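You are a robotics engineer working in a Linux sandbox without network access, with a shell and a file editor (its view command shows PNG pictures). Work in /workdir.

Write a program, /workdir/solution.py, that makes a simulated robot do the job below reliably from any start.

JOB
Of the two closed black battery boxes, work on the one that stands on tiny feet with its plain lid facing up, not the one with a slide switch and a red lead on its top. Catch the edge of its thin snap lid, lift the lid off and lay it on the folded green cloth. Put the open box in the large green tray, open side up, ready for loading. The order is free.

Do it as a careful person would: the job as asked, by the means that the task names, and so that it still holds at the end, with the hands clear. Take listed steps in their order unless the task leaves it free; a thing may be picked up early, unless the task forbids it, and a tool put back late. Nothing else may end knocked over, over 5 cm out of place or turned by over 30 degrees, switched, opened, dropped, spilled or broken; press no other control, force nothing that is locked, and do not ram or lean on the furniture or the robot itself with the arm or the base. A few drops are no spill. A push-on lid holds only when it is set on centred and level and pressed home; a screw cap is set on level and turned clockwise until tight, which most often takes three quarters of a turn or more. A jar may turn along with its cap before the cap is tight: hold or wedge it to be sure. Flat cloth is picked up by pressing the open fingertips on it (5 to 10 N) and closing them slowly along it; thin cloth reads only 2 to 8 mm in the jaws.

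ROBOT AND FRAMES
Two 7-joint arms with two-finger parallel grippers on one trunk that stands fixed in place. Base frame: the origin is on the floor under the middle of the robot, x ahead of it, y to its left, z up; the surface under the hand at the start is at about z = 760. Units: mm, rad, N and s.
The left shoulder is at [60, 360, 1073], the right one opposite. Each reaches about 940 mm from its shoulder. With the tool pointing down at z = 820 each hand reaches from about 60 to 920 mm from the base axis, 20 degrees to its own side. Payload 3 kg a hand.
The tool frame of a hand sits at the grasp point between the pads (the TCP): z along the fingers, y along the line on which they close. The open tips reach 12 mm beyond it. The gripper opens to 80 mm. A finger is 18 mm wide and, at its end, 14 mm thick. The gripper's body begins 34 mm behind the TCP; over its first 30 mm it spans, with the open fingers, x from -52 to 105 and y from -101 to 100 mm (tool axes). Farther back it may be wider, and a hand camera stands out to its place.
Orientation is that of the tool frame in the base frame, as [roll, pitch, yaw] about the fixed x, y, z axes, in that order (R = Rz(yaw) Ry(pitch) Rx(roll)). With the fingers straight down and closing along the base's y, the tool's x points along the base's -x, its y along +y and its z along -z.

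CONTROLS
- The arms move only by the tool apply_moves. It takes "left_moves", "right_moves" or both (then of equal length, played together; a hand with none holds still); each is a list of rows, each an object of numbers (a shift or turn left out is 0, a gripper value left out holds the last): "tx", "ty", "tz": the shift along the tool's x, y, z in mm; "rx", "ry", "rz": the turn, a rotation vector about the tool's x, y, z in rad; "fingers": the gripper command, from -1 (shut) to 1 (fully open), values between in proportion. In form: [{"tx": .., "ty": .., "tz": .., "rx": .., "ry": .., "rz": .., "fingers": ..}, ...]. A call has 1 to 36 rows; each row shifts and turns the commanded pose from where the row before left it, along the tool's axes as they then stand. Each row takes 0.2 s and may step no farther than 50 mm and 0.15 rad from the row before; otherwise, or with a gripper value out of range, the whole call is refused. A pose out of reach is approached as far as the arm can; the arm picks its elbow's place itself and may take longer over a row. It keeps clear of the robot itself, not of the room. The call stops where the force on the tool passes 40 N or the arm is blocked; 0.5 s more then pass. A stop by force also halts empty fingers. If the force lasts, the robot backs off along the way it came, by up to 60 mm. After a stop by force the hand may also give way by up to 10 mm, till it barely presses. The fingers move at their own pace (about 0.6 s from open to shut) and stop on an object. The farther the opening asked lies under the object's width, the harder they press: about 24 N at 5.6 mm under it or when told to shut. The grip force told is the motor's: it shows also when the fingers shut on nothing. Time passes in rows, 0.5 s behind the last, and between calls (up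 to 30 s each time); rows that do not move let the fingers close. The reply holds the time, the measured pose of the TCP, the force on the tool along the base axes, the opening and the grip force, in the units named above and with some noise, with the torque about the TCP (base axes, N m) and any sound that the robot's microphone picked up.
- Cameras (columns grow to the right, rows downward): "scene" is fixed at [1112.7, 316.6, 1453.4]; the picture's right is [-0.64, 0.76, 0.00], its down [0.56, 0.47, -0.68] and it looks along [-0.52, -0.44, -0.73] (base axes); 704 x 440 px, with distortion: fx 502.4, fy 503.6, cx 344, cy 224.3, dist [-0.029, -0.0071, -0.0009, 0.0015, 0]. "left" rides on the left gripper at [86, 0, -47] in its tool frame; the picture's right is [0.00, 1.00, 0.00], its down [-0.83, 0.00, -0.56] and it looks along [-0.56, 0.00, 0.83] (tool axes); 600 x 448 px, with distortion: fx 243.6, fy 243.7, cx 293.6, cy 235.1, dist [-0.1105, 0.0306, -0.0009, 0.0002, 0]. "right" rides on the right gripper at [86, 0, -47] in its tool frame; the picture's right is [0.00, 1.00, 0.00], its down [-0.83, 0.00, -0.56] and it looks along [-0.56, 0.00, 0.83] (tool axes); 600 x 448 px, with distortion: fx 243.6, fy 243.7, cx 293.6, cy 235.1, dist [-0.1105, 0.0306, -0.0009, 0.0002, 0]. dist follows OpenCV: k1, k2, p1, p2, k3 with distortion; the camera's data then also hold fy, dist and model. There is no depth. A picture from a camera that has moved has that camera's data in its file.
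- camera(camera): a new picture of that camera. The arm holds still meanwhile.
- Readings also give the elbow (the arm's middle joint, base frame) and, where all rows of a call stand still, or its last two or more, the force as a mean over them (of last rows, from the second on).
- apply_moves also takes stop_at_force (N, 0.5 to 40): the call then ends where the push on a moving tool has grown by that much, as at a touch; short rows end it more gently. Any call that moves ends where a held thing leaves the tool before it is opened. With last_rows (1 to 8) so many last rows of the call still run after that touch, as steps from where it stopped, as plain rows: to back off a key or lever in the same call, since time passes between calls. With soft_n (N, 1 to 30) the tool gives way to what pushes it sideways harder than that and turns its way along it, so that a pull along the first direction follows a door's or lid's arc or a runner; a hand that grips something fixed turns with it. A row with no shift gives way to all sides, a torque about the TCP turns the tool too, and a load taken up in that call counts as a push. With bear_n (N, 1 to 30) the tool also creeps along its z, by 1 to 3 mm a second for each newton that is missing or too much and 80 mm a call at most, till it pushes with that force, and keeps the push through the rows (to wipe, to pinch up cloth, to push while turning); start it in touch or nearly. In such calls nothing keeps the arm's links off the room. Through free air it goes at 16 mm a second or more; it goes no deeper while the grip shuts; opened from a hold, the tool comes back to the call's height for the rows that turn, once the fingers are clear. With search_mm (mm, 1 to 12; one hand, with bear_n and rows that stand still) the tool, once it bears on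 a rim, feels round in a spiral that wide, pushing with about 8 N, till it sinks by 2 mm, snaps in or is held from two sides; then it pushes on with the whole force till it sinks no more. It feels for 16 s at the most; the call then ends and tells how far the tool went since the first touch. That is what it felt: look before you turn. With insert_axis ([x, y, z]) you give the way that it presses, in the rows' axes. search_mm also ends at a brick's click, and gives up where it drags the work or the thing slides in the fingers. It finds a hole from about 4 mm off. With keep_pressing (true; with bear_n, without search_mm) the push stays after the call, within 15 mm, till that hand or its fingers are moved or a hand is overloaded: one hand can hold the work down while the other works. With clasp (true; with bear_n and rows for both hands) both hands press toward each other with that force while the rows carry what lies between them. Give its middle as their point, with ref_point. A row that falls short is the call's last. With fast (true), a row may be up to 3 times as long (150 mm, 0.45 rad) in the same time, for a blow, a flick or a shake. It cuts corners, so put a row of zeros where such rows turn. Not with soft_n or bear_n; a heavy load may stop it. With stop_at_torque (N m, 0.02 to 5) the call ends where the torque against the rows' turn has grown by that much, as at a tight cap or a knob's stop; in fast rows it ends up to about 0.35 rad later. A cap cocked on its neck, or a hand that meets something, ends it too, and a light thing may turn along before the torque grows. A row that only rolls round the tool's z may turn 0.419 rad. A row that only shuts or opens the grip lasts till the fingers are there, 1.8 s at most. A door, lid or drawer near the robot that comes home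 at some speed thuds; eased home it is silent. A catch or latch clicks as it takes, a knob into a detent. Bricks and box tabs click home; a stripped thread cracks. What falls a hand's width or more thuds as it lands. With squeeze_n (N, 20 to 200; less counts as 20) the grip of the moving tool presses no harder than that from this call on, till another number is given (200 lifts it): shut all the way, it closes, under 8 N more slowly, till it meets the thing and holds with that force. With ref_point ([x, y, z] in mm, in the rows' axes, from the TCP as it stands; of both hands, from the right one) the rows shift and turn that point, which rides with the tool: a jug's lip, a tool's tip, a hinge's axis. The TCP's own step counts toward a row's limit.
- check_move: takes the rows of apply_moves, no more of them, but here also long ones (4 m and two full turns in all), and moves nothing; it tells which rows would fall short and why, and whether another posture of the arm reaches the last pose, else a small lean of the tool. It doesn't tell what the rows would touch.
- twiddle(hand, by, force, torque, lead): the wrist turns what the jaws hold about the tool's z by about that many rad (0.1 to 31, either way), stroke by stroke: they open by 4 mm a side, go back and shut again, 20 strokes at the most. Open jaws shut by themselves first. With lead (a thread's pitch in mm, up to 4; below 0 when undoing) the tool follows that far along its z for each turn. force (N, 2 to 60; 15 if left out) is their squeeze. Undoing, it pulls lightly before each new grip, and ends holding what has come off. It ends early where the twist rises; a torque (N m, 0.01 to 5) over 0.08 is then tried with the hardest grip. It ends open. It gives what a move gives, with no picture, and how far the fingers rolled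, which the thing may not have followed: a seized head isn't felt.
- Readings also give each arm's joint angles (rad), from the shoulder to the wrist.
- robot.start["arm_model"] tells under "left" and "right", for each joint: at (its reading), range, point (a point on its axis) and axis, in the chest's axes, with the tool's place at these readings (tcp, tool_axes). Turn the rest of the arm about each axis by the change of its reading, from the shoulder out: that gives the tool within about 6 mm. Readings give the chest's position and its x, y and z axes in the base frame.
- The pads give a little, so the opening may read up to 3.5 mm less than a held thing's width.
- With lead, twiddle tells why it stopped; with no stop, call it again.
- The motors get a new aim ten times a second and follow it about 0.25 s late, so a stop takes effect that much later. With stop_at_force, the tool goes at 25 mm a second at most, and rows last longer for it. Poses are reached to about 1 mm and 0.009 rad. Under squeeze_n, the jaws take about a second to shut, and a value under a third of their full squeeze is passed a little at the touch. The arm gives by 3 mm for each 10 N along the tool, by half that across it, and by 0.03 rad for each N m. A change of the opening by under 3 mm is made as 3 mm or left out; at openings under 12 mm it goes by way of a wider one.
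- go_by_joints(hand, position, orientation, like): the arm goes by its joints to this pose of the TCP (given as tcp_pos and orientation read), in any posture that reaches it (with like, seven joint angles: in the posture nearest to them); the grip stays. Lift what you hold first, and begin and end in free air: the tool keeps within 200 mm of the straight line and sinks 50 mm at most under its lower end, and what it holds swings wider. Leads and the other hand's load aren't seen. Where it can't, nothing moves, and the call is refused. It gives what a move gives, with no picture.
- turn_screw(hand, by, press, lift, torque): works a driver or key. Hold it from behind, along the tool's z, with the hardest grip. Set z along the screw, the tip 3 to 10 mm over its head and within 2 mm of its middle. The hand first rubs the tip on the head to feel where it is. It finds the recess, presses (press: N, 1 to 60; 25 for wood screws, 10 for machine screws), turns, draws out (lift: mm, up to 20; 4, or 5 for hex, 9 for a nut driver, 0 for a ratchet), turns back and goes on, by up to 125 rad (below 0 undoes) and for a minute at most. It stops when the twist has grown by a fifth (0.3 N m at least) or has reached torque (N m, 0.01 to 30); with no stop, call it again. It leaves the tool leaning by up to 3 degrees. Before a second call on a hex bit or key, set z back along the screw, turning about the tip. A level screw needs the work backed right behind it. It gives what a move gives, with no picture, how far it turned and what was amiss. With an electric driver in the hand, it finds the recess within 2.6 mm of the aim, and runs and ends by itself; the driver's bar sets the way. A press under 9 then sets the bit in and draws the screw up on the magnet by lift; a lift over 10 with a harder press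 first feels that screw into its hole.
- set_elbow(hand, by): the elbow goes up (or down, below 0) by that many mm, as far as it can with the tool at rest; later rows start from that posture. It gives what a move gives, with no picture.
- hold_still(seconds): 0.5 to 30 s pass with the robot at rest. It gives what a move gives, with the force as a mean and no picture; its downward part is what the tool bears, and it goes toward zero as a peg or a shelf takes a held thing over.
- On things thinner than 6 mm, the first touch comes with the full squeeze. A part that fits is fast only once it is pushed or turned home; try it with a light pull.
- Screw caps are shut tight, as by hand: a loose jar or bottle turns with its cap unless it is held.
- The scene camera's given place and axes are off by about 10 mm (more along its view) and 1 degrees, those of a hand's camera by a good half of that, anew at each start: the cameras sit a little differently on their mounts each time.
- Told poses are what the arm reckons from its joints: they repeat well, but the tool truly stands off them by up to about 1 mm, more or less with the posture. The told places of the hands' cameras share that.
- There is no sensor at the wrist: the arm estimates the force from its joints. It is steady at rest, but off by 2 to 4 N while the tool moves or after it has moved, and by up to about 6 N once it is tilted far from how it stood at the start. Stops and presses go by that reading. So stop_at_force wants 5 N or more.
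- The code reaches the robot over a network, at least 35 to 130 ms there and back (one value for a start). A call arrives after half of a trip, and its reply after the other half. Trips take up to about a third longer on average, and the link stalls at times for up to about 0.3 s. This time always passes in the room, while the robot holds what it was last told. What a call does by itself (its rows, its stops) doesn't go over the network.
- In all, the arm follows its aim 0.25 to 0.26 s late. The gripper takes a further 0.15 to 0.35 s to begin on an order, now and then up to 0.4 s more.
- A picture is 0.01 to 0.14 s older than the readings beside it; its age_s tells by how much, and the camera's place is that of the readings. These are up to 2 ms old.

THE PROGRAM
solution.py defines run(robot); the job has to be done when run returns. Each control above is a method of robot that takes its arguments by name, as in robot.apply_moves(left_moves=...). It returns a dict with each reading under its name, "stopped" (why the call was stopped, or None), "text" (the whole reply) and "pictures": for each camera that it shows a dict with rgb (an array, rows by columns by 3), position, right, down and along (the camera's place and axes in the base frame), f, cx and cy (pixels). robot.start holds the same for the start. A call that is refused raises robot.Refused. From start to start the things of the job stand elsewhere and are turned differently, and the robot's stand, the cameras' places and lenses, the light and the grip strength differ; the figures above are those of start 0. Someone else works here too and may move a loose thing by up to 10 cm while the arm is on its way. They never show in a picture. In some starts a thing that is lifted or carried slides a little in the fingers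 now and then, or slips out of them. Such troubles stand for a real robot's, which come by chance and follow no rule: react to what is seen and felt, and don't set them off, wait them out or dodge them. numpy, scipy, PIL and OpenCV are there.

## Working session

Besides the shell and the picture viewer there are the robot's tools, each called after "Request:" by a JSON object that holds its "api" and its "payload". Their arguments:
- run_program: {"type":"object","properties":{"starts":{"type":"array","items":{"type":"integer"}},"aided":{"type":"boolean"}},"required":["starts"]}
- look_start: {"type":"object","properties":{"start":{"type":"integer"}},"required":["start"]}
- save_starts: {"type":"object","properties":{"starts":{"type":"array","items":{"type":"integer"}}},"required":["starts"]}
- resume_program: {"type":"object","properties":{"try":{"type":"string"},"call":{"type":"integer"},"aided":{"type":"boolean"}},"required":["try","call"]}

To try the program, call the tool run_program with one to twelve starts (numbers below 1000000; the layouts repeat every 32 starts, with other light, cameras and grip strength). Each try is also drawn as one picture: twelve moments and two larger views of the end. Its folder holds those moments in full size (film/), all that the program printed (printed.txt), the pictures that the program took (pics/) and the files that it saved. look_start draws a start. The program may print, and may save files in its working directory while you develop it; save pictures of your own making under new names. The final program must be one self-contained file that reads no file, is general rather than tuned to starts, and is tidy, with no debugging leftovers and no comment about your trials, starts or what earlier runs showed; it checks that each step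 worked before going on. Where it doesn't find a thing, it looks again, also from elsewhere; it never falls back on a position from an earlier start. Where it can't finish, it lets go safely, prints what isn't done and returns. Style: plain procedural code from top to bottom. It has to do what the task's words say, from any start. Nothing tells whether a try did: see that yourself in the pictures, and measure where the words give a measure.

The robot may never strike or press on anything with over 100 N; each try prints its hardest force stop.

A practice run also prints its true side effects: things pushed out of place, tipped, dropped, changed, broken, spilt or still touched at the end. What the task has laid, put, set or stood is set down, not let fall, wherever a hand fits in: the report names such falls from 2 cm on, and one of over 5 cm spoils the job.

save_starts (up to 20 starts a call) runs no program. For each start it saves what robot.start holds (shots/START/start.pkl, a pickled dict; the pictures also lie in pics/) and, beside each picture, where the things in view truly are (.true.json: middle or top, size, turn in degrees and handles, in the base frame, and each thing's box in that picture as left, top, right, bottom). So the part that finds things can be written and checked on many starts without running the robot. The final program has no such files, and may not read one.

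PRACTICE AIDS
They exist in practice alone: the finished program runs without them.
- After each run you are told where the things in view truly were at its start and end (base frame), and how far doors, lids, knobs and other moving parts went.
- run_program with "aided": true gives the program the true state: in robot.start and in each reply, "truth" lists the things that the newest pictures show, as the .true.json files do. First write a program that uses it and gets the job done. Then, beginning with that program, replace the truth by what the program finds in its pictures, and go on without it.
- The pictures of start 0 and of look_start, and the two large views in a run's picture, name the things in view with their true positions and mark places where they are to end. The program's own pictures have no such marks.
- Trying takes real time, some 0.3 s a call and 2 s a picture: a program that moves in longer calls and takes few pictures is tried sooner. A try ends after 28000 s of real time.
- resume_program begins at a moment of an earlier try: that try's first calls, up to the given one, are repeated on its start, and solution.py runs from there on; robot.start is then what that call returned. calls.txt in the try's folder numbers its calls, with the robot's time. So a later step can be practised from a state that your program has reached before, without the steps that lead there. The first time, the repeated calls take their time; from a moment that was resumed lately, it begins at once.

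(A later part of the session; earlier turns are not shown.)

View /workdir/pics/a.png

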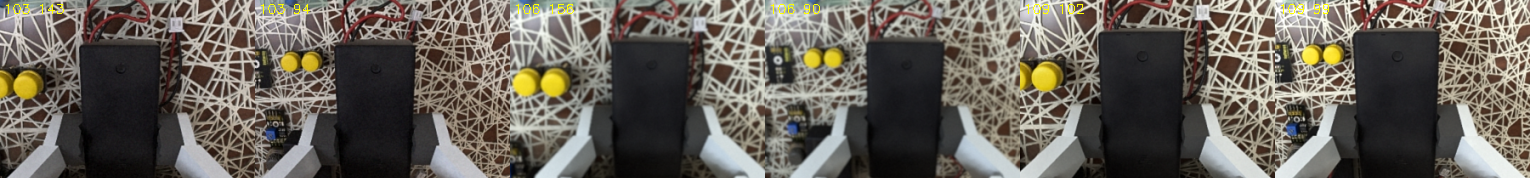

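```bash
cd /workdir && ls && wc -l motion.py geom.py vision.py job.py dbg.py && cat motion.py geom.py
```

```text
aided.py
bak
brief.sh
build.sh
dbg.py
e1.py
e2.py
e3.py
e4.py
e5.py
ed.py
geom.py
head.py
job.py
last.sh
lg.sh
lib.py
logs.sh
mk.sh
mkx.sh
mont.py
motion.py
mounts011.pkl
pics
recs.py
res.py
runs
sheet6.py
shots
solution.py
start0
sum.sh
t_cal.py
t_cast.py
t_col.py
t_find.py
t_hold.py
t_open.py
t_ov.py
t_pick.py
t_st.py
t_sw.py
t_vis.py
t_wb.py
t_wb2.py
t_wb3.py
t_wb4.py
top.py
truth.py
vision.py
x1.py
x10.py
x2.py
x3.py
x4.py
x5.py
x6.py
x7.py
x8.py
x9.py
  114 motion.py
   87 geom.py
  140 vision.py
  627 job.py
   39 dbg.py
 1007 total
import cv2
import numpy as np
from scipy.optimize import least_squares
from scipy.spatial.transform import Rotation

TABLE_Z = 760.5
RIM_Z = TABLE_Z + 28
CLEAR_Z = TABLE_Z + 75
LOW_Z = TABLE_Z + 61
LID_Z = TABLE_Z + 70
HOP_Z = TABLE_Z + 170
TIP = 12.0
ROUNDS = 24
BOX = np.array([68.0, 32.0, 19.0])
CORNERS = [[-1, -1], [-1, 1], [1, 1], [1, -1]]
GREEN_SIZE = {"tray": (216, 136, TABLE_Z + 26), "cloth": (140, 140, TABLE_Z + 18)}
SEAM_DEPTHS = (2.1, 1.9, 2.3, 1.6, 2.7, 3.1, 1.2, 2.0, 3.4, 0.8, 2.5, 2.9, 3.8)
LOOSE_DEPTHS = (1.3, 0.8)
FINGER_SHAPE = ((1, 0), (7, 0), (14, 0), (21, 0), (28, 15), (35, 27))
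EDGE_GRIPS = [[[s, -1], [s, 1]] for s in np.linspace(-0.7, 0.7, 11)] + [[[-1, s], [1, s]] for s in (-0.5, 0, 0.5)]
FINGER_ROW = 310
WOOD_TINT = np.array([0.45, 0.0, -0.28])
CAMERA = np.array([86.0, 0.0, -47.0])
CAMERA_TILT = np.radians(34)
MOUNT_SPREAD = np.array([4, 4, 8, 0.01, 0.01, 0.01])
FREE_FIT = np.array([10, 10, 10, 0.2, 0.2, 0.2])
LEVEL_FIT = np.array([10, 10, 0.3, 0.2, 0.005, 0.005])
TOOL_DOWN = np.diag([-1.0, 1.0, -1.0])
LEAN = np.radians(-25)
SHOULDER = {"left": np.array([60.0, 360.0, 1073.0]), "right": np.array([60.0, -360.0, 1073.0])}
OTHER = {"left": "right", "right": "left"}
BOX_GRIP = {"left": (10.0, LEAN), "right": (20.0, 0.0)}
MEETING = np.array([600.0, 0.0, 980.0])
YAW_MIDDLE = {"left": np.radians(-67), "right": np.radians(67)}
VIEW_TURN = {"left": (np.radians(-184), LEAN), "right": (0.0, np.radians(-10))}
REST = {"left": [540.0, 330.0, 1000.0], "right": [500.0, -500.0, 1000.0]}
SURVEY = {"right": [(600, -160, 255, -40, -10), (580, -200, 280, 30, -30), (630, -220, 265, 110, -15), (560, -380, 285, 0, -15)],
          "left": [(680, 170, 240, 0, -22), (720, 210, 250, -90, -20), (840, 170, 205, -180, -25), (790, 100, 240, -180, -28)]}
LOOKOUTS = [(780, 130), (650, -50), (620, -330), (620, 280), (800, -150), (450, 0), (850, 330), (700, -520)]

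now = {}
mount = {}
cast = {"left": 0.0, "right": 0.0}
places = {}
done = {}


def wrap(angle, period=2 * np.pi):
    return (angle + period / 2) % period - period / 2


def heading(yaw):
    return np.array([np.cos(yaw), np.sin(yaw), 0.0])


def axes(yaw, pitch=0.0, roll=0.0):
    """Tool axes. The camera looks toward yaw; a negative pitch raises it over the fingers."""
    lean = Rotation.from_euler("YX", [-pitch, roll]).as_matrix()
    return Rotation.from_euler("z", yaw).as_matrix() @ TOOL_DOWN @ lean


def bearing(hand, point):
    return np.arctan2(point[1] - SHOULDER[hand][1], point[0] - SHOULDER[hand][0])


def wrist_yaw(hand, point, yaw):
    """The same yaw, counted inside the range that the wrist can roll through."""
    middle = bearing(hand, point) + YAW_MIDDLE[hand]
    return middle + wrap(yaw - middle)


def tool(hand):
    """Measured place and (yaw, pitch, roll) of a hand."""
    place = np.array(now[hand + "_tcp_pos"], float)
    roll, pitch, yaw = now[hand + "_orientation"]
    return place, np.array([wrist_yaw(hand, place, yaw + np.pi), pitch, wrap(roll + np.pi)])


def note(reply):
    """Keeps the newest readings, and listens for the lid's catch."""
    now.update(reply)
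    heard = "".join(line for line in reply["text"].splitlines() if line.startswith("heard"))
    if "pop" in heard or "snap" in heard:
        now["unsnapped"] = heard.rfind("pop") > heard.rfind("snap")


def play(robot, hand, rows, **options):
    """Plays rows on one hand and tells whether they ran to their end."""
    for first in range(0, len(rows), 36):
        note(robot.apply_moves(**{hand + "_moves": rows[first:first + 36]}, **options))
        if now["stopped"]:
            return False
    return True


def move(robot, hand, place, turn=None, gap=None, step=40.0, **options):
    """Goes in a straight line to a place and a turn (yaw, pitch, roll)."""
    start, start_turn = tool(hand)
    place = np.asarray(place, float)
    turn = start_turn if turn is None else np.array([wrist_yaw(hand, place, turn[0]), *turn[1:], 0.0][:3])
    count = int(max(np.linalg.norm(place - start) / step, np.abs(turn - start_turn).sum() / 0.14)) + 1
    rows, before = [], axes(*start_turn)
    for i in range(1, count + 1):
        after = axes(*(start_turn + (turn - start_turn) * i / count))
        values = [*(before.T @ (place - start) / count), *Rotation.from_matrix(before.T @ after).as_rotvec()]
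        rows.append(dict(zip(("tx", "ty", "tz", "rx", "ry", "rz"), map(float, values))))
        before = after
    if gap is not None:
        rows[0]["fingers"] = gap / 40.0 - 1.0
    return play(robot, hand, rows + [{}, {}], **options)


def fingers(robot, hand, gap, **options):
    play(robot, hand, [{"fingers": gap / 40.0 - 1.0}], **options)


def camera_pose(pic, fix=None):
    """Place and axes of the camera that took pic, with its mount's error taken out."""
    fix = mount.get(pic["hand"], np.zeros(6)) if fix is None else fix
    frame = np.column_stack([pic["right"], pic["down"], pic["along"]])
    return pic["position"] + frame @ fix[:3], frame @ Rotation.from_rotvec(fix[3:6]).as_matrix()


def project(pic, points):
    """Pixels (column, row) of points in the base frame."""
    place, frame = camera_pose(pic)
    local = (np.asarray(points, float) - place) @ frame
    depth = np.maximum(local[..., 2], 1.0)
    x, y = local[..., 0] / depth, local[..., 1] / depth
    k1, k2, p1, p2, k3 = pic["dist"]
    r2 = np.minimum(x * x + y * y, 4.0)
    gain = 1 + r2 * (k1 + r2 * (k2 + r2 * k3))
    column = (x * gain + 2 * p1 * x * y + p2 * (r2 + 2 * x * x)) * pic["f"] + pic["cx"]
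    row = (y * gain + 2 * p2 * x * y + p1 * (r2 + 2 * y * y)) * pic["fy"] + pic["cy"]
    return np.stack([column, row], -1)


def on_plane(pic, points, z, fix=None):
    """Where the rays that were aimed at points meet the level z, given the mount's error fix."""
    place, frame = camera_pose(pic)
    true_place, true_frame = camera_pose(pic, fix)
    rays = (points - place) @ frame @ true_frame.T
    return true_place + rays * ((z - true_place[2]) / rays[..., 2:])


def grid(centre, z, half, pitch):
    """Points of a level square about centre: rows run along x, columns along y."""
    ticks = np.arange(-half, half + pitch / 2, pitch)
    x, y = np.meshgrid(centre[0] + ticks, centre[1] + ticks, indexing="ij")
    return np.dstack([x, y, np.full_like(x, z)])


def sample(pic, image, points):
    """Values of image at points, and which of them are in sight."""
    pixels = project(pic, points).astype(np.float32)
    column, row = pixels[..., 0], pixels[..., 1]
    seen = (column > 1) & (column < image.shape[1] - 2) & (row > 1) & (row < FINGER_ROW)
    return cv2.remap(image, column, row, cv2.INTER_LINEAR), seen


def table_matches(first, second, centre, reach):
    """Pairs of points at which two pictures show the same patch of the table top."""
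    points, size = grid(centre, TABLE_Z, 260, 1.0), 14
    (a, seen_a), (b, seen_b) = (sample(p, np.log(p["rgb"].mean(2, dtype=np.float32) + 8), points) for p in (first, second))
    a, b = (cv2.GaussianBlur(v, (0, 0), 0.8) - cv2.GaussianBlur(v, (0, 0), 5) for v in (a, b))
    wide, pairs = size + reach, []
    for i in range(wide, len(points) - wide, 16):
        for j in range(wide, len(points) - wide, 16):
            patch, area = np.s_[i - size:i + size + 1, j - size:j + size + 1], np.s_[i - wide:i + wide + 1, j - wide:j + wide + 1]
            if not (seen_a[patch].all() and seen_b[area].all()):
                continue
            fit = cv2.matchTemplate(b[area], a[patch], cv2.TM_CCOEFF_NORMED)
            u, v = np.unravel_index(fit.argmax(), fit.shape)
            if fit[u, v] < 0.65 or min(u, v) == 0 or max(u, v) == 2 * reach:
                continue
            peak = fit[u - 1:u + 2, v - 1:v + 2]
            slope = np.array([peak[2, 1] - peak[0, 1], peak[1, 2] - peak[1, 0]]) / 2
            twist = (peak[0, 0] + peak[2, 2] - peak[0, 2] - peak[2, 0]) / 4
            bend = -np.array([[peak[:, 1] @ [1, -2, 1], twist], [twist, peak[1] @ [1, -2, 1]]])
            if np.linalg.eigvalsh(bend)[0] > 0.03:
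                shift = np.array([u, v]) - reach + np.linalg.solve(bend, slope)
                pairs.append([points[i, j], points[i, j] + [*shift, 0]])
    return np.array(pairs).reshape(-1, 2, 3)


def calibrate(pics, centre):
    """Finds the mount error that makes several views of the table agree; gives the count of agreeing patches."""
    hand = pics[0]["hand"]
    mount[hand] = np.zeros(6)
    for reach in (22, 6):
        sets = [(a, b, table_matches(a, b, centre, reach)) for i, a in enumerate(pics) for b in pics[:i]]

        def gaps(fix):
            return np.concatenate([on_plane(a, m[:, 0], TABLE_Z, fix) - on_plane(b, m[:, 1], TABLE_Z, fix) for a, b, m in sets])[:, :2]

        fix = mount[hand]
        for scale in (12.0, 6.0, 3.0, 1.5, 0.7, 0.5, 0.5):
            weight = 1 / (1 + (gaps(fix) ** 2).sum(1, keepdims=True) / scale ** 2)
            fix = least_squares(lambda f: np.append(gaps(f) * weight, f / MOUNT_SPREAD), fix, x_scale=MOUNT_SPREAD).x
        mount[hand] = fix
    return int((np.hypot(*gaps(fix).T) < 1.0).sum())
```

```bash
cd /workdir && cat vision.py
```

```text
def ramp(value, low, high):
    return np.clip((value - low) / (high - low), 0, 1)


def channels(pic):
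    """Logarithms of red, green and blue, with the camera's colour cast taken out."""
    return cv2.split(np.log(cv2.GaussianBlur(pic["rgb"].astype(np.float32), (0, 0), 0.7) + 4) - cast[pic["hand"]])


def colour_cast(pics):
    """How far the reddest fifth of the pictures, the table's wood, is off its usual colour."""
    pixels = np.log(np.float32([pic["rgb"][:FINGER_ROW] for pic in pics]) + 4).reshape(-1, 3)
    tints = pixels - pixels[:, 1:2]
    return np.float32(np.clip(np.median(tints[tints[:, 0] > np.percentile(tints[:, 0], 80)], 0) - WOOD_TINT, -0.2, 0.2))


def paleness(pic):
    """Low on black plastic, high on all that is lighter or more coloured."""
    red, green, blue = channels(pic)
    return 2 * np.maximum(red, green) - blue


def greenness(pic, kind):
    """+1 where the picture has the green of the tray or the cloth, -1 where it has not, 0 on black."""
    red, green, blue = channels(pic)
    over_red, over_blue = green - red, green - blue
    pure = ramp(over_red - 0.7 * over_blue, 0.0, 0.06) * ramp(over_red, 0.25, 0.33)
    match = ramp(over_red, -0.03, 0.04) * ramp(over_red + over_blue, 0.2, 0.3) * (pure if kind == "cloth" else 1 - pure)
    black = ramp(over_red, -0.28, -0.2) * ramp(over_red + over_blue, 0.3, 0.2) * ramp(green, 4.3, 4.0)
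    return (2 * match - 1) * (1 - black)


def turned(top, yaw):
    """A square top view, turned so that its rows run along yaw."""
    middle = (len(top) - 1) / 2
    return cv2.warpAffine(top, cv2.getRotationMatrix2D((middle, middle), -np.degrees(yaw), 1), top.shape)


def turned_place(centre, yaw, cell, count, pitch):
    along, across = (np.array(cell) - (count - 1) / 2) * pitch
    return (along * heading(yaw) + across * heading(yaw + np.pi / 2))[:2] + centre[:2]


def window(top, length, width, pitch):
    return cv2.blur(top, (2 * round(width / pitch / 2) + 1, 2 * round(length / pitch / 2) + 1), borderType=cv2.BORDER_CONSTANT)


def find_green(pics, kind, near, half=330.0):
    """Best place for the tray or the cloth: middle, yaw and the share of its top that shows its green."""
    (length, width, z), pitch = GREEN_SIZE[kind], 3.0
    views = [sample(pic, greenness(pic, kind), grid(near, z, half, pitch)) for pic in pics]
    top = np.float32(sum(v * seen for v, seen in views) / np.maximum(sum(seen for _, seen in views), 1))
    best = {"share": -1.0}
    for yaw in np.radians(np.arange(0, 180, 2)):
        score = window(turned(top, yaw), length, width, pitch)
        if score.max() > best["share"]:
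            cell = np.unravel_index(score.argmax(), score.shape)
            best = {"share": float(score.max()), "yaw": yaw, "at": turned_place(near, yaw, cell, len(top), pitch)}
    return best


def dark_rectangles(pic, near, z, half):
    """Poses (x, y, z, yaw, pitch, roll, width) of level, evenly dark rectangles of the box's size, the clearest first."""
    (length, width), pitch = BOX[:2], 1.5
    top, seen = sample(pic, paleness(pic), grid(near, z, half, pitch))
    found = []
    for yaw in np.radians(np.arange(0, 180, 5)):
        view, whole = turned(top, yaw), window(turned(np.float32(seen), yaw), length + 6, width + 6, pitch) > 0.99
        inside = window(view, length - 8, width - 8, pitch)
        spread = np.sqrt(np.maximum(window(view * view, length - 8, width - 8, pitch) - inside ** 2, 0))
        flank, end = window(view, length - 8, 4, pitch), window(view, 4, width - 8, pitch)
        sides = [np.roll(strip, round(way * (reach / 2 + 4) / pitch), axis) - inside
                 for strip, reach, axis in ((flank, width, 1), (end, length, 0)) for way in (-1, 1)]
        score = (0.5 * np.min(sides, 0) + 0.5 * np.mean(sides, 0) - spread) * whole
        for cell in np.argwhere((score > 0.15) & (score == cv2.dilate(score, np.ones((15, 15))))):
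            found.append((score[tuple(cell)], np.array([*turned_place(near, yaw, cell, len(top), pitch), z, yaw, 0, 0, width])))
    poses = []
    for _, pose in sorted(found, key=lambda item: -item[0]):
        if all(np.hypot(*(pose - other)[:2]) > 22 for other in poses):
            poses.append(pose)
    return poses[:6]


def face_axes(pose):
    return Rotation.from_euler("ZYX", pose[3:6]).as_matrix()


def face_points(pose, shares):
    """Points of a box's top face, given as shares (-1 to 1) of its half length and half width."""
    return pose[:3] + (np.asarray(shares) * [BOX[0], pose[6]] / 2) @ face_axes(pose)[:, :2].T


def face_edges(pic, pose, reach):
    """Points on the face's border, the outward directions there, and the edges that the picture has along them."""
    flanks, ends = np.linspace(-0.85, 0.85, 22), np.linspace(-0.75, 0.75, 10)
    shares = np.array([[s, way] for way in (-1, 1) for s in flanks] + [[way, s] for way in (-1, 1) for s in ends])
    pixels = project(pic, face_points(pose, shares))
    along = project(pic, face_points(pose, shares + 0.05 * (np.abs(shares) < 1))) - pixels
    out = along[:, ::-1] * [1, -1] / np.linalg.norm(along, axis=1, keepdims=True)
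    out *= np.sign((out * (pixels - pixels.mean(0))).sum(1, keepdims=True))
    steps = np.arange(-reach - 1, reach + 1.1, 0.5)
    rays = np.float32(pixels[:, None] + steps[:, None] * out[:, None])
    profile = cv2.remap(pic["pale"], rays[..., 0], rays[..., 1], cv2.INTER_LINEAR, borderMode=cv2.BORDER_REPLICATE)
    profile = np.minimum(profile, np.percentile(profile[:, 0], 70) + 0.75)
    rise = profile[:, 4:] - profile[:, :-4]
    pick = (rise * (1 - 0.3 * np.abs(steps[2:-2]) / reach)).argmax(1)
    seen = (pixels > 3).all(1) & (pixels < [pic["pale"].shape[1] - 3, FINGER_ROW]).all(1)
    clear = rise[np.arange(len(pick)), pick] > 0.2
    return shares[seen], out[seen], (pixels + steps[2:-2][pick, None] * out)[seen], clear[seen]


def fit_face(pics, guess, spread):
    """Fits the top face of the box or the lid to the pictures. Gives its pose and the share of its border that is seen."""
    start, spread = np.append(guess, 0.5), np.append(spread, [0.1, 0.3])
    pose = start
    for reach in (12, 10, 8, 6, 4, 4):
        found = [face_edges(pic, pose, reach) for pic in pics]
        clear = np.concatenate([edges[3] for edges in found])
        if clear.sum() < 15:
            return guess, 0.0

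        def offsets(p):
            return np.concatenate([((project(pic, face_points(p, shares)) - edge) * out).sum(1) - p[7]
                                   for pic, (shares, out, edge, _) in zip(pics, found)])

        for scale in (reach / 2, reach / 4):
            weight = clear / (1 + (offsets(pose) / scale) ** 2)
            pose = least_squares(lambda p: np.append(offsets(p) * weight, 2 * (p - start) / spread), pose, x_scale=spread).x
    return pose[:7], float(np.mean(clear & (np.abs(offsets(pose)) < 1.5)))


def face_marks(pic, pose):
    """How much the face shows of red, of any pattern and of a pale switch at one end; all are small on a plain lid."""
    points = face_points(pose, np.dstack(np.meshgrid(np.linspace(-0.85, 0.85, 84), np.linspace(-0.75, 0.75, 35))))
    red, green, _ = (sample(pic, channel, points)[0] for channel in channels(pic))
    smooth = cv2.GaussianBlur(green, (0, 0), 1.2)
    switch = max(np.percentile(end[5:-5], 92) - np.median(end) for end in (smooth[:, :16], smooth[:, -16:]))
    return np.percentile(red - green, 98) - np.median(red - green), (smooth - cv2.GaussianBlur(green, (0, 0), 7)).std(), switch
```

```bash
cd /workdir && sed -n 1,420p job.py
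```

```text
def apart(a, b):
    return np.hypot(a[0] - b[0], a[1] - b[1])


def overreach(hand, place, turn):
    """How far beyond the arm's length the wrist would have to go."""
    along, out = axes(*turn)[:, 2], heading(bearing(hand, place))
    out = out - (out @ along) * along
    return np.linalg.norm(place - 207 * along - 88 * out / np.linalg.norm(out) - SHOULDER[hand]) - 712


def reachable(hand, place, turn):
    """That place, or the nearest one toward the shoulder at which the arm is not fully stretched."""
    place = np.array(place, float)
    while overreach(hand, place, turn) > -3:
        place -= 3 * heading(bearing(hand, place))
    return place


def rise(robot, hand):
    here = tool(hand)[0]
    if here[2] < CLEAR_Z - 3:
        move(robot, hand, [*here[:2], CLEAR_Z], step=15)


def travel(robot, hand, place, turn, gap=None):
    """Takes an empty hand over the top of everything to a place, with the other hand out of its way."""
    other = OTHER[hand]
    if apart(tool(other)[0], place) < 330 and apart(tool(other)[0], REST[other]) > 20:
        rest(robot, other)
    rise(robot, hand)
    if not move(robot, hand, place, turn, gap):
        rise(robot, hand)
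        move(robot, hand, place, turn, gap)


def rest(robot, hand):
    rise(robot, hand)
    move(robot, hand, REST[hand], VIEW_TURN[hand])


def look(robot, hand):
    note(robot.camera(camera=hand))
    pic = dict(now["pictures"][hand], hand=hand)
    pic["pale"] = paleness(pic)
    return pic


def view(robot, hand, target, height, turn=None, aside=0.0):
    """Takes a picture of target from that height over the table, or from as near as the arm gets."""
    turn = VIEW_TURN[hand] if turn is None else turn
    back = height * np.tan(CAMERA_TILT + turn[1] - np.radians(10))
    eye = [*target[:2], TABLE_Z + height] - back * heading(turn[0]) + aside * heading(turn[0] + np.pi / 2)
    travel(robot, hand, reachable(hand, eye - axes(*turn) @ CAMERA, turn), turn)
    return look(robot, hand)


def hand_for(point):
    left, right = (apart(point, SHOULDER[hand]) for hand in ("left", "right"))
    return "right" if right < max(left, min(770, left + 150)) else "left"


def survey(robot, hand):
    """Looks over the table from several sides and calibrates the place and the colours of the hand's camera."""
    pics = []
    for shift in (0, 60):
        pics += [view(robot, hand, (x + shift, y + shift), height, np.radians(turn)) for x, y, height, *turn in SURVEY[hand]]
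        if calibrate(pics, np.mean(SURVEY[hand], 0)[:2] + [40, 40]) > 100:
            cast[hand] = colour_cast(pics)
            return pics
    raise RuntimeError(f"the {hand} camera could not be calibrated")


def locate_green(robot, kind, pics, near):
    """Finds the tray or the cloth in pics, or else by looking from other places."""
    for spot in [near, *LOOKOUTS, None]:
        found = find_green(pics, kind, near)
        if 0.1 < found["share"] < 0.6:
            found = find_green([view(robot, hand_for(found["at"]), found["at"], 290)], kind, found["at"])
        if found["share"] > 0.45:
            places[kind] = found
            return
        if spot is not None:
            pics, near = [view(robot, hand_for(spot), spot, 290)], spot
    raise RuntimeError(f"the green {kind} was not found")


def follow_green(pic, kind):
    """Brings the place of the tray or the cloth up to date; tells whether it is still where it was."""
    old, found = places[kind], find_green([pic], kind, places[kind]["at"], 260)
    if found["share"] > 0.05:
        places[kind] = found
    return found["share"] > 0.1 and apart(found["at"], old["at"]) < 15


def inside(points, at, yaw, size, margin):
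    """Which of the points lie within a rectangle that is grown by margin."""
    local = (np.asarray(points)[..., :2] - at[:2]) @ Rotation.from_euler("z", yaw).as_matrix()[:2, :2]
    return (np.abs(local) < np.array(size[:2]) / 2 + margin).all(-1)


def within(kind, points, margin):
    return inside(points, places[kind]["at"], places[kind]["yaw"], GREEN_SIZE[kind], margin)


def lies_on(kind, pose):
    """Whether the box or the lid lies level and wholly in the tray or on the cloth."""
    return within(kind, face_points(pose, CORNERS), -2).all() and np.hypot(*pose[4:6]) < np.radians(10) and pose[2] < RIM_Z


def ground(points, box=None):
    """How high the table, the tray, the cloth and the box stand at points."""
    z = np.where(within("tray", points, -7), TABLE_Z + 2, np.where(within("tray", points, 3), RIM_Z, TABLE_Z))
    z = np.maximum(z, within("cloth", points, 10) * (TABLE_Z + 20))
    return z if box is None else np.maximum(z, inside(points, box, box[3], BOX, 1.5) * box[2])


def clutter(pose, shift, box=None):
    """The mean height of what would surround the box or the lid after that shift."""
    around = np.dstack(np.meshgrid(np.linspace(-1.5, 1.5, 25), np.linspace(-2.6, 2.6, 21)))
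    return ground(face_points(pose, around) + shift, box).mean()


def foreign(point):
    """Whether one of the other black things stood there at the start."""
    return any(apart(point, other) < 30 for other in places["others"])


def inspect(robot, near, least=0.6):
    """Looks closely at a place from two sides. Lists what may be the box or its lid as (upper face, pose), nearest first."""
    pics = [view(robot, hand_for(near), near, 175, aside=aside) for aside in (-55, 55)]
    guesses = [guess for pic in pics for z in (20, 3) for guess in dark_rectangles(pic, near, TABLE_Z + z, 180)]
    guesses += [guess + [0, 0, 14, 0, 0, 0, -14] for guess in guesses if guess[2] > TABLE_Z + 10]
    things = []
    for pose, share in sorted((fit_face(pics, guess, FREE_FIT) for guess in guesses), key=lambda fit: -fit[1]):
        narrow, new = pose[6] < BOX[1] - 7, all(apart(pose, other) > 15 for _, other in things)
        if share > least + 0.2 * narrow and -4 < pose[2] - TABLE_Z < 45 and new and not foreign(pose):
            reds, patterns, switches = np.transpose([face_marks(pic, pose) for pic in pics])
            face = "underside" if min(patterns) > 0.05 and np.mean(switches) > 0.22 else "plain"
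            face = "side" if narrow else "hollow" if min(patterns) > 0.13 else face
            log("  thing", face, np.round(pose[:3], 1), np.round(np.degrees(pose[3:6]), 1), round(share, 2), round(min(reds), 2), round(min(patterns), 3), round(np.mean(switches), 2))
            if min(reds) < 0.22 or within("tray", pose, 0):
                things.append((face, pose))
    return sorted(things, key=lambda thing: apart(thing[1], near))


def sightings(robot, near):
    """Yields what is seen at near, then at other places where something black shows, and last any vaguer outline at near."""
    yield inspect(robot, near)
    for lookout in [near, *LOOKOUTS]:
        for spot in dark_rectangles(view(robot, hand_for(lookout), lookout, 260), lookout, TABLE_Z + 12, 280)[:4]:
            if not foreign(spot):
                yield inspect(robot, spot)
    yield [(face, pose) for face, pose in inspect(robot, near, 0.45) if apart(pose, near) < 50]


def seek_box(robot):
    """Finds the box. Gives the face that it turns up, and the pose of that face."""
    for things in sightings(robot, places["box"]):
        for face, pose in sorted(things, key=lambda thing: thing[0] == "plain"):
            if face_points(pose, CORNERS)[:, 2].min() > TABLE_Z + 10 + 18 * within("cloth", pose, 0):
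                places["box"] = pose
                places["lead"] += wrap(pose[3] - places["lead"], np.pi)
                return face, pose
        if "lid" in places and any(apart(pose, places["box"]) < 60 for _, pose in things):
            return "hollow", places["box"]
    raise RuntimeError("the battery box was not found")


def seek_lid(robot, box):
    """Finds the lid once it is off the box. Gives the pose of its top, or None."""
    for things in sightings(robot, places.get("lid", box)):
        for face, pose in things:
            if apart(pose, box) > 15 and face != "side" and (face == "plain" or apart(pose, places.get("lid", box)) < 100):
                places["lid"] = pose
                return pose
    return None


def pick_out_box(robot, pics, near):
    """Tells the box with the plain lid from the other black things, and keeps the places of them all."""
    plain, dark = [], []
    for spot in [*LOOKOUTS, None]:
        for pic in pics:
            for guess in dark_rectangles(pic, near, TABLE_Z + 20, 280):
                pose, share = fit_face([pic], guess, LEVEL_FIT)
                red, pattern, _ = face_marks(pic, pose)
                dark.append(pose)
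                if share > 0.6 and red < 0.15 and pattern < 0.1:
                    plain.append((red + pattern - share / 10, pose))
        if plain:
            places["box"] = min(plain, key=lambda item: item[0])[1]
            places["others"] = [pose for pose in dark if apart(pose, places["box"]) > 50]
            return
        if spot is not None:
            pics, near = [view(robot, hand_for(spot), spot, 220)], spot
    raise RuntimeError("the battery box with the plain lid was not found")


def grip_yaw(hand, point, yaw):
    """That yaw or its opposite: the left camera goes on the far side of the fingers, the right one on the near side."""
    middle = bearing(hand, point) + np.radians(-147 if hand == "left" else -10)
    return middle + wrap(yaw - middle, np.pi)


def finger_room(pose, ends, box=None):
    """How far below a face the fingertips can get when they close on these two points of its border."""
    first, second = face_points(pose, ends)
    way = np.arctan2(*(second - first)[1::-1])
    finger = np.array([[*(edge + sign * out * heading(way) + side * heading(way + np.pi / 2))[:2], up]
                       for edge, sign in ((first, -1), (second, 1)) for out, up in FINGER_SHAPE for side in (-10, 0, 10)])
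    return min(first[2], second[2]) - (ground(finger, box) - finger[:, 2]).max()


def best_grip(pose, box):
    """The pair of points on the lid's border that the fingers can best get down to, and a score for it."""
    found = []
    for ends in EDGE_GRIPS:
        first, second = face_points(pose, ends)
        flaws = abs(second[2] - first[2]) / 3 + np.abs(np.sum(ends, 0)).sum() + apart(first, second) / 70
        found.append((first, second, min(finger_room(pose, ends, box), 5) - flaws))
    return max(found, key=lambda grip: grip[2])


def hover(robot, hand, pose, offset, turn, gap):
    """Brings the open hand over the box and looks again. Gives its pose, or None if it seems to have been moved."""
    travel(robot, hand, pose[:3] + offset, turn, gap)
    fresh, share = fit_face([look(robot, hand)], pose, LEVEL_FIT)
    log("  hover", np.round(fresh[:3], 1), np.round(np.degrees(fresh[3:6]), 1), round(share, 2))
    if share > 0.55 and apart(fresh, pose) < 6:
        return fresh
    confirmed = "doubted" in places and apart(pose, places["doubted"]) < 4
    places["doubted"] = pose
    return pose if confirmed else None


def holding(hand):
    """Whether the jaws are pressed onto something."""
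    return now[hand + "_finger_gap"] > 0.6 and now[hand + "_gripper_force"] > 5


def dark_reach(pic):
    """How many pixels the held thing covers in front of the fingers, lengthwise and across, thin leads left out."""
    smooth, middle = cv2.medianBlur(np.uint8(np.clip(35 * pic["pale"], 0, 255)), 15) / 35, round(pic["cx"])
    bands = (smooth[285:140:-1, middle - 25:middle + 26].T, smooth[285:300, middle:middle + 120], smooth[285:300, middle:middle - 120:-1])
    strips = [np.median(band, 0) for band in bands]
    ahead, right, left = (np.argmax(strip > (strip[:15].mean() + np.percentile(strip, 85)) / 2 + 0.1) for strip in strips)
    return ahead, right + left


def lower(robot, hand, z):
    """Lowers the hand gently until it touches, which is expected with the TCP at z. Gives the height reached."""
    (x, y, _), turn = tool(hand)
    move(robot, hand, [x, y, z + 10], turn, step=5, stop_at_force=8)
    for _ in range(2):
        if tool(hand)[0][2] > z + 3:
            move(robot, hand, [x, y, z - 6], turn, step=1.5, stop_at_force=5)
    return tool(hand)[0][2]


def let_go(robot, hand):
    """Opens the jaws a little if they hold something, and takes the hand up."""
    if holding(hand):
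        fingers(robot, hand, min(now[hand + "_finger_gap"] + 10, 80))
    rise(robot, hand)


def set_down(robot, hand, below=20.0):
    """Lowers the held thing, which reaches that far below the TCP, till it rests, and lets go. Tells whether it was still held."""
    if holding(hand):
        lower(robot, hand, TABLE_Z + below + 20 * within("cloth", tool(hand)[0], 0))
    held = holding(hand)
    let_go(robot, hand)
    return held


def carry(robot, hand, kind, offset, turn):
    """Carries the held thing over the tray or the cloth, following it if it was moved. Tells whether it arrived."""
    first = places[kind]["at"]
    for _ in range(3):
        wanted = [*places[kind]["at"], 0] + offset
        goal = reachable(hand, wanted, turn)
        if apart(goal, wanted) > 30 or apart(places[kind]["at"], first) > 140:
            return False
        if not (move(robot, hand, goal, turn, step=25) and holding(hand)):
            return False
        if follow_green(look(robot, hand), kind):
            return True
    return False


def bring_aside(robot, hand):
    """Takes the held thing to the table beside the tray, where both hands reach."""
    spot = [*places["tray"]["at"], tool(hand)[0][2]] - 185 * heading(bearing("left", places["tray"]["at"]) - 0.4)
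    return move(robot, hand, spot, step=20)


def come_down_on(robot, hand, spot, yaw, gap, roll=0.0):
    """Lowers the fingertips onto a spot, or as far as they get. Gives the hand's turn and the TCP's height."""
    turn = (grip_yaw(hand, spot, yaw), 0, roll)
    if overreach(hand, spot + [0, 0, TIP], turn) > 0:
        turn = (turn[0], LEAN if hand == "left" else -LEAN / 2, roll)
    travel(robot, hand, [*spot[:2], CLEAR_Z], turn, gap)
    return turn, lower(robot, hand, spot[2] + TIP)


def shift_box(robot, hand, pose):
    """Takes the box by its ends and sets it away from what leaves the fingers no room at its sides."""
    shift = min((way * heading(pose[3] + np.pi / 2) for way in (-28, 28)), key=lambda s: clutter(pose, s))
    turn, z = come_down_on(robot, hand, pose[:3] - [0, 0, 1], pose[3] + np.pi / 2, 80)
    if z < pose[2] + TIP - 4:
        fingers(robot, hand, 0, squeeze_n=200)
        if holding(hand) and move(robot, hand, [*pose[:2], z + 6], turn, step=4):
            move(robot, hand, tool(hand)[0] + shift, turn, step=5, stop_at_force=8)
        set_down(robot, hand, z - TABLE_Z)
    rise(robot, hand)


def stand_in_tray(robot, hand, pitch):
    """Lays the plug of the box's hanging lead in one end of the tray and draws the box to the other."""
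    flipped = np.cos(tool(hand)[1][0] - places["lead"]) < 0
    toward = bearing("left", places["tray"]["at"]) + np.radians(10) if hand == "left" else np.radians(25) - np.pi * flipped
    along = toward + wrap(places["tray"]["yaw"] - toward, np.pi)
    lead = along - np.radians(15)
    if hand == "left":
        lead = np.clip(lead, toward - np.radians(60), toward + np.radians(30))
    turn = (lead + np.pi * (flipped or hand == "left"), pitch)
    shift = BOX_GRIP[hand][0] * heading(turn[0])
    start = 70 * heading(along) + 15 * heading(along + np.pi / 2) - 36 * heading(lead) + shift
    places["lead"] = lead
    if not carry(robot, hand, "tray", start + [0, 0, HOP_Z], turn):
        return False
    along += wrap(places["tray"]["yaw"] - along, np.pi)
    goal = places["tray"]["at"] + (shift - 40 * heading(along) - 8 * heading(lead))[:2]
    for spot in np.linspace(tool(hand)[0][:2], goal, 10):
        if tool(hand)[0][2] > CLEAR_Z + 3 and not move(robot, hand, [*spot, CLEAR_Z], turn, step=15):
            return False
    return move(robot, hand, [*goal, TABLE_Z + 42], turn, step=15)


def turn_over(robot, giver, pitch):
    """Passes the box between the hands, held level and face to face, so that it ends the other way up. Gives the hand that has it."""
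    taker, facing = OTHER[giver], {"left": np.pi, "right": 0.0}
    pitches = {giver: pitch, taker: BOX_GRIP[taker][1]}
    level = {hand: (facing[hand] - pitches[hand], 0.0, -np.pi / 2) for hand in facing}
    away = {hand: heading(facing[hand] - np.pi / 2) for hand in facing}
    grip = {hand: MEETING + BOX_GRIP[hand][0] * heading(facing[hand]) + (BOX[2] / 2 + 1) * away[hand] for hand in facing}
    places["lead"] = facing[giver] + np.pi * (np.cos(tool(giver)[1][0] - places["lead"]) < 0)
    rest(robot, taker)
    if move(robot, giver, grip[giver], level[giver], step=25):
        if move(robot, taker, grip[taker] + 130 * away[taker], level[taker], 54) and holding(giver):
            move(robot, taker, grip[taker] + 35 * away[taker], level[taker], step=20)
            if move(robot, taker, grip[taker], level[taker], step=5, stop_at_force=10):
                fingers(robot, taker, 0, squeeze_n=200)
    passed = holding(taker) and abs(now[taker + "_finger_gap"] - BOX[1]) < 4
    keeper, free = (taker, giver) if passed else (giver, taker)
    fingers(robot, free, 54)
    move(robot, free, tool(free)[0] + 130 * away[free], step=20)
    rest(robot, free)
    move(robot, keeper, grip[keeper], (facing[keeper], pitches[keeper]))
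    return keeper, pitches[keeper]


def grip_box(robot, hand, pose):
    """Grips the box by its long sides. Gives the pitch at which the hand holds it level, or None."""
    yaw, (shift, lean) = grip_yaw(hand, pose, pose[3]), BOX_GRIP[hand]
    share = shift * np.cos(yaw - pose[3]) / (BOX[0] / 2)
    if finger_room(pose, [[share, -1], [share, 1]]) < min(5, finger_room(pose, [[-1, 0], [1, 0]]) - 1):
        shift_box(robot, hand, pose)
        return None
    slope, gap = np.arcsin(face_axes(pose)[:, 2] @ heading(yaw)), pose[6] + 10 + 20 * abs(pose[5])
    offset = shift * heading(yaw) - BOX[2] / 2 * face_axes(pose)[:, 2] + [0, 0, BOX[2] / 2 + 1]
    pose = hover(robot, hand, pose, offset + [0, 0, 40 if hand == "left" else 65], (yaw, lean + max(slope, 0)), gap)
    if pose is None:
        return None
    turn, grip = (grip_yaw(hand, pose, pose[3]), lean + max(slope, 0)), pose[:3] + offset
    for wider in (0, 16):
        move(robot, hand, grip + [0, 0, 30], turn, step=15)
        if wider:
            fingers(robot, hand, gap + wider)
        if move(robot, hand, grip, turn, step=6, stop_at_force=8) or tool(hand)[0][2] < grip[2] + 6:
            fingers(robot, hand, 0, squeeze_n=20)
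            break
    if holding(hand):
        return lean + max(-slope, 0)
    rise(robot, hand)
    return None


def hoist(robot, hand, pitch):
    """Takes the gripped box away from its neighbours and up till its lead hangs free. Ends early if it slides or is lost."""
    (x, y, z), (yaw, _, _) = tool(hand)
    above, side = np.array([x, y, max(LOW_Z, z + 35)]), heading(yaw + np.pi / 2)
    side *= np.sign(side[:2] @ (places["tray"]["at"] - above[:2]))
    stops = [above + far * side for far in (110, 80, 50) if apart(above, places["tray"]["at"]) > 200]
    stops = [above, *[stop for stop in stops if not within("tray", stop, 50)][:1]]
    width = dark_reach(look(robot, hand))[1]
    for stop, step in zip([*stops, [*stops[-1][:2], HOP_Z]], (10, 20, 25)):
        if not (move(robot, hand, stop, (yaw, pitch), step=step) and holding(hand)):
            return False
        seen = dark_reach(look(robot, hand))[1]
        log("  width", width, seen)
        if now["regrips"] < 3 and seen < 0.9 * width:
            now["regrips"] += 1
            return False
    return True


def move_box(robot, face, pose):
    """Stands the box in the tray, underside down. Tells whether it was held till it stood there."""
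    hand, arrived = hand_for(pose), False
    pitch = grip_box(robot, hand, pose)
    if pitch is None:
        return False
    if hoist(robot, hand, pitch):
        if face == "underside":
            hand, pitch = turn_over(robot, hand, pitch)
        arrived = holding(hand) and stand_in_tray(robot, hand, pitch)
```

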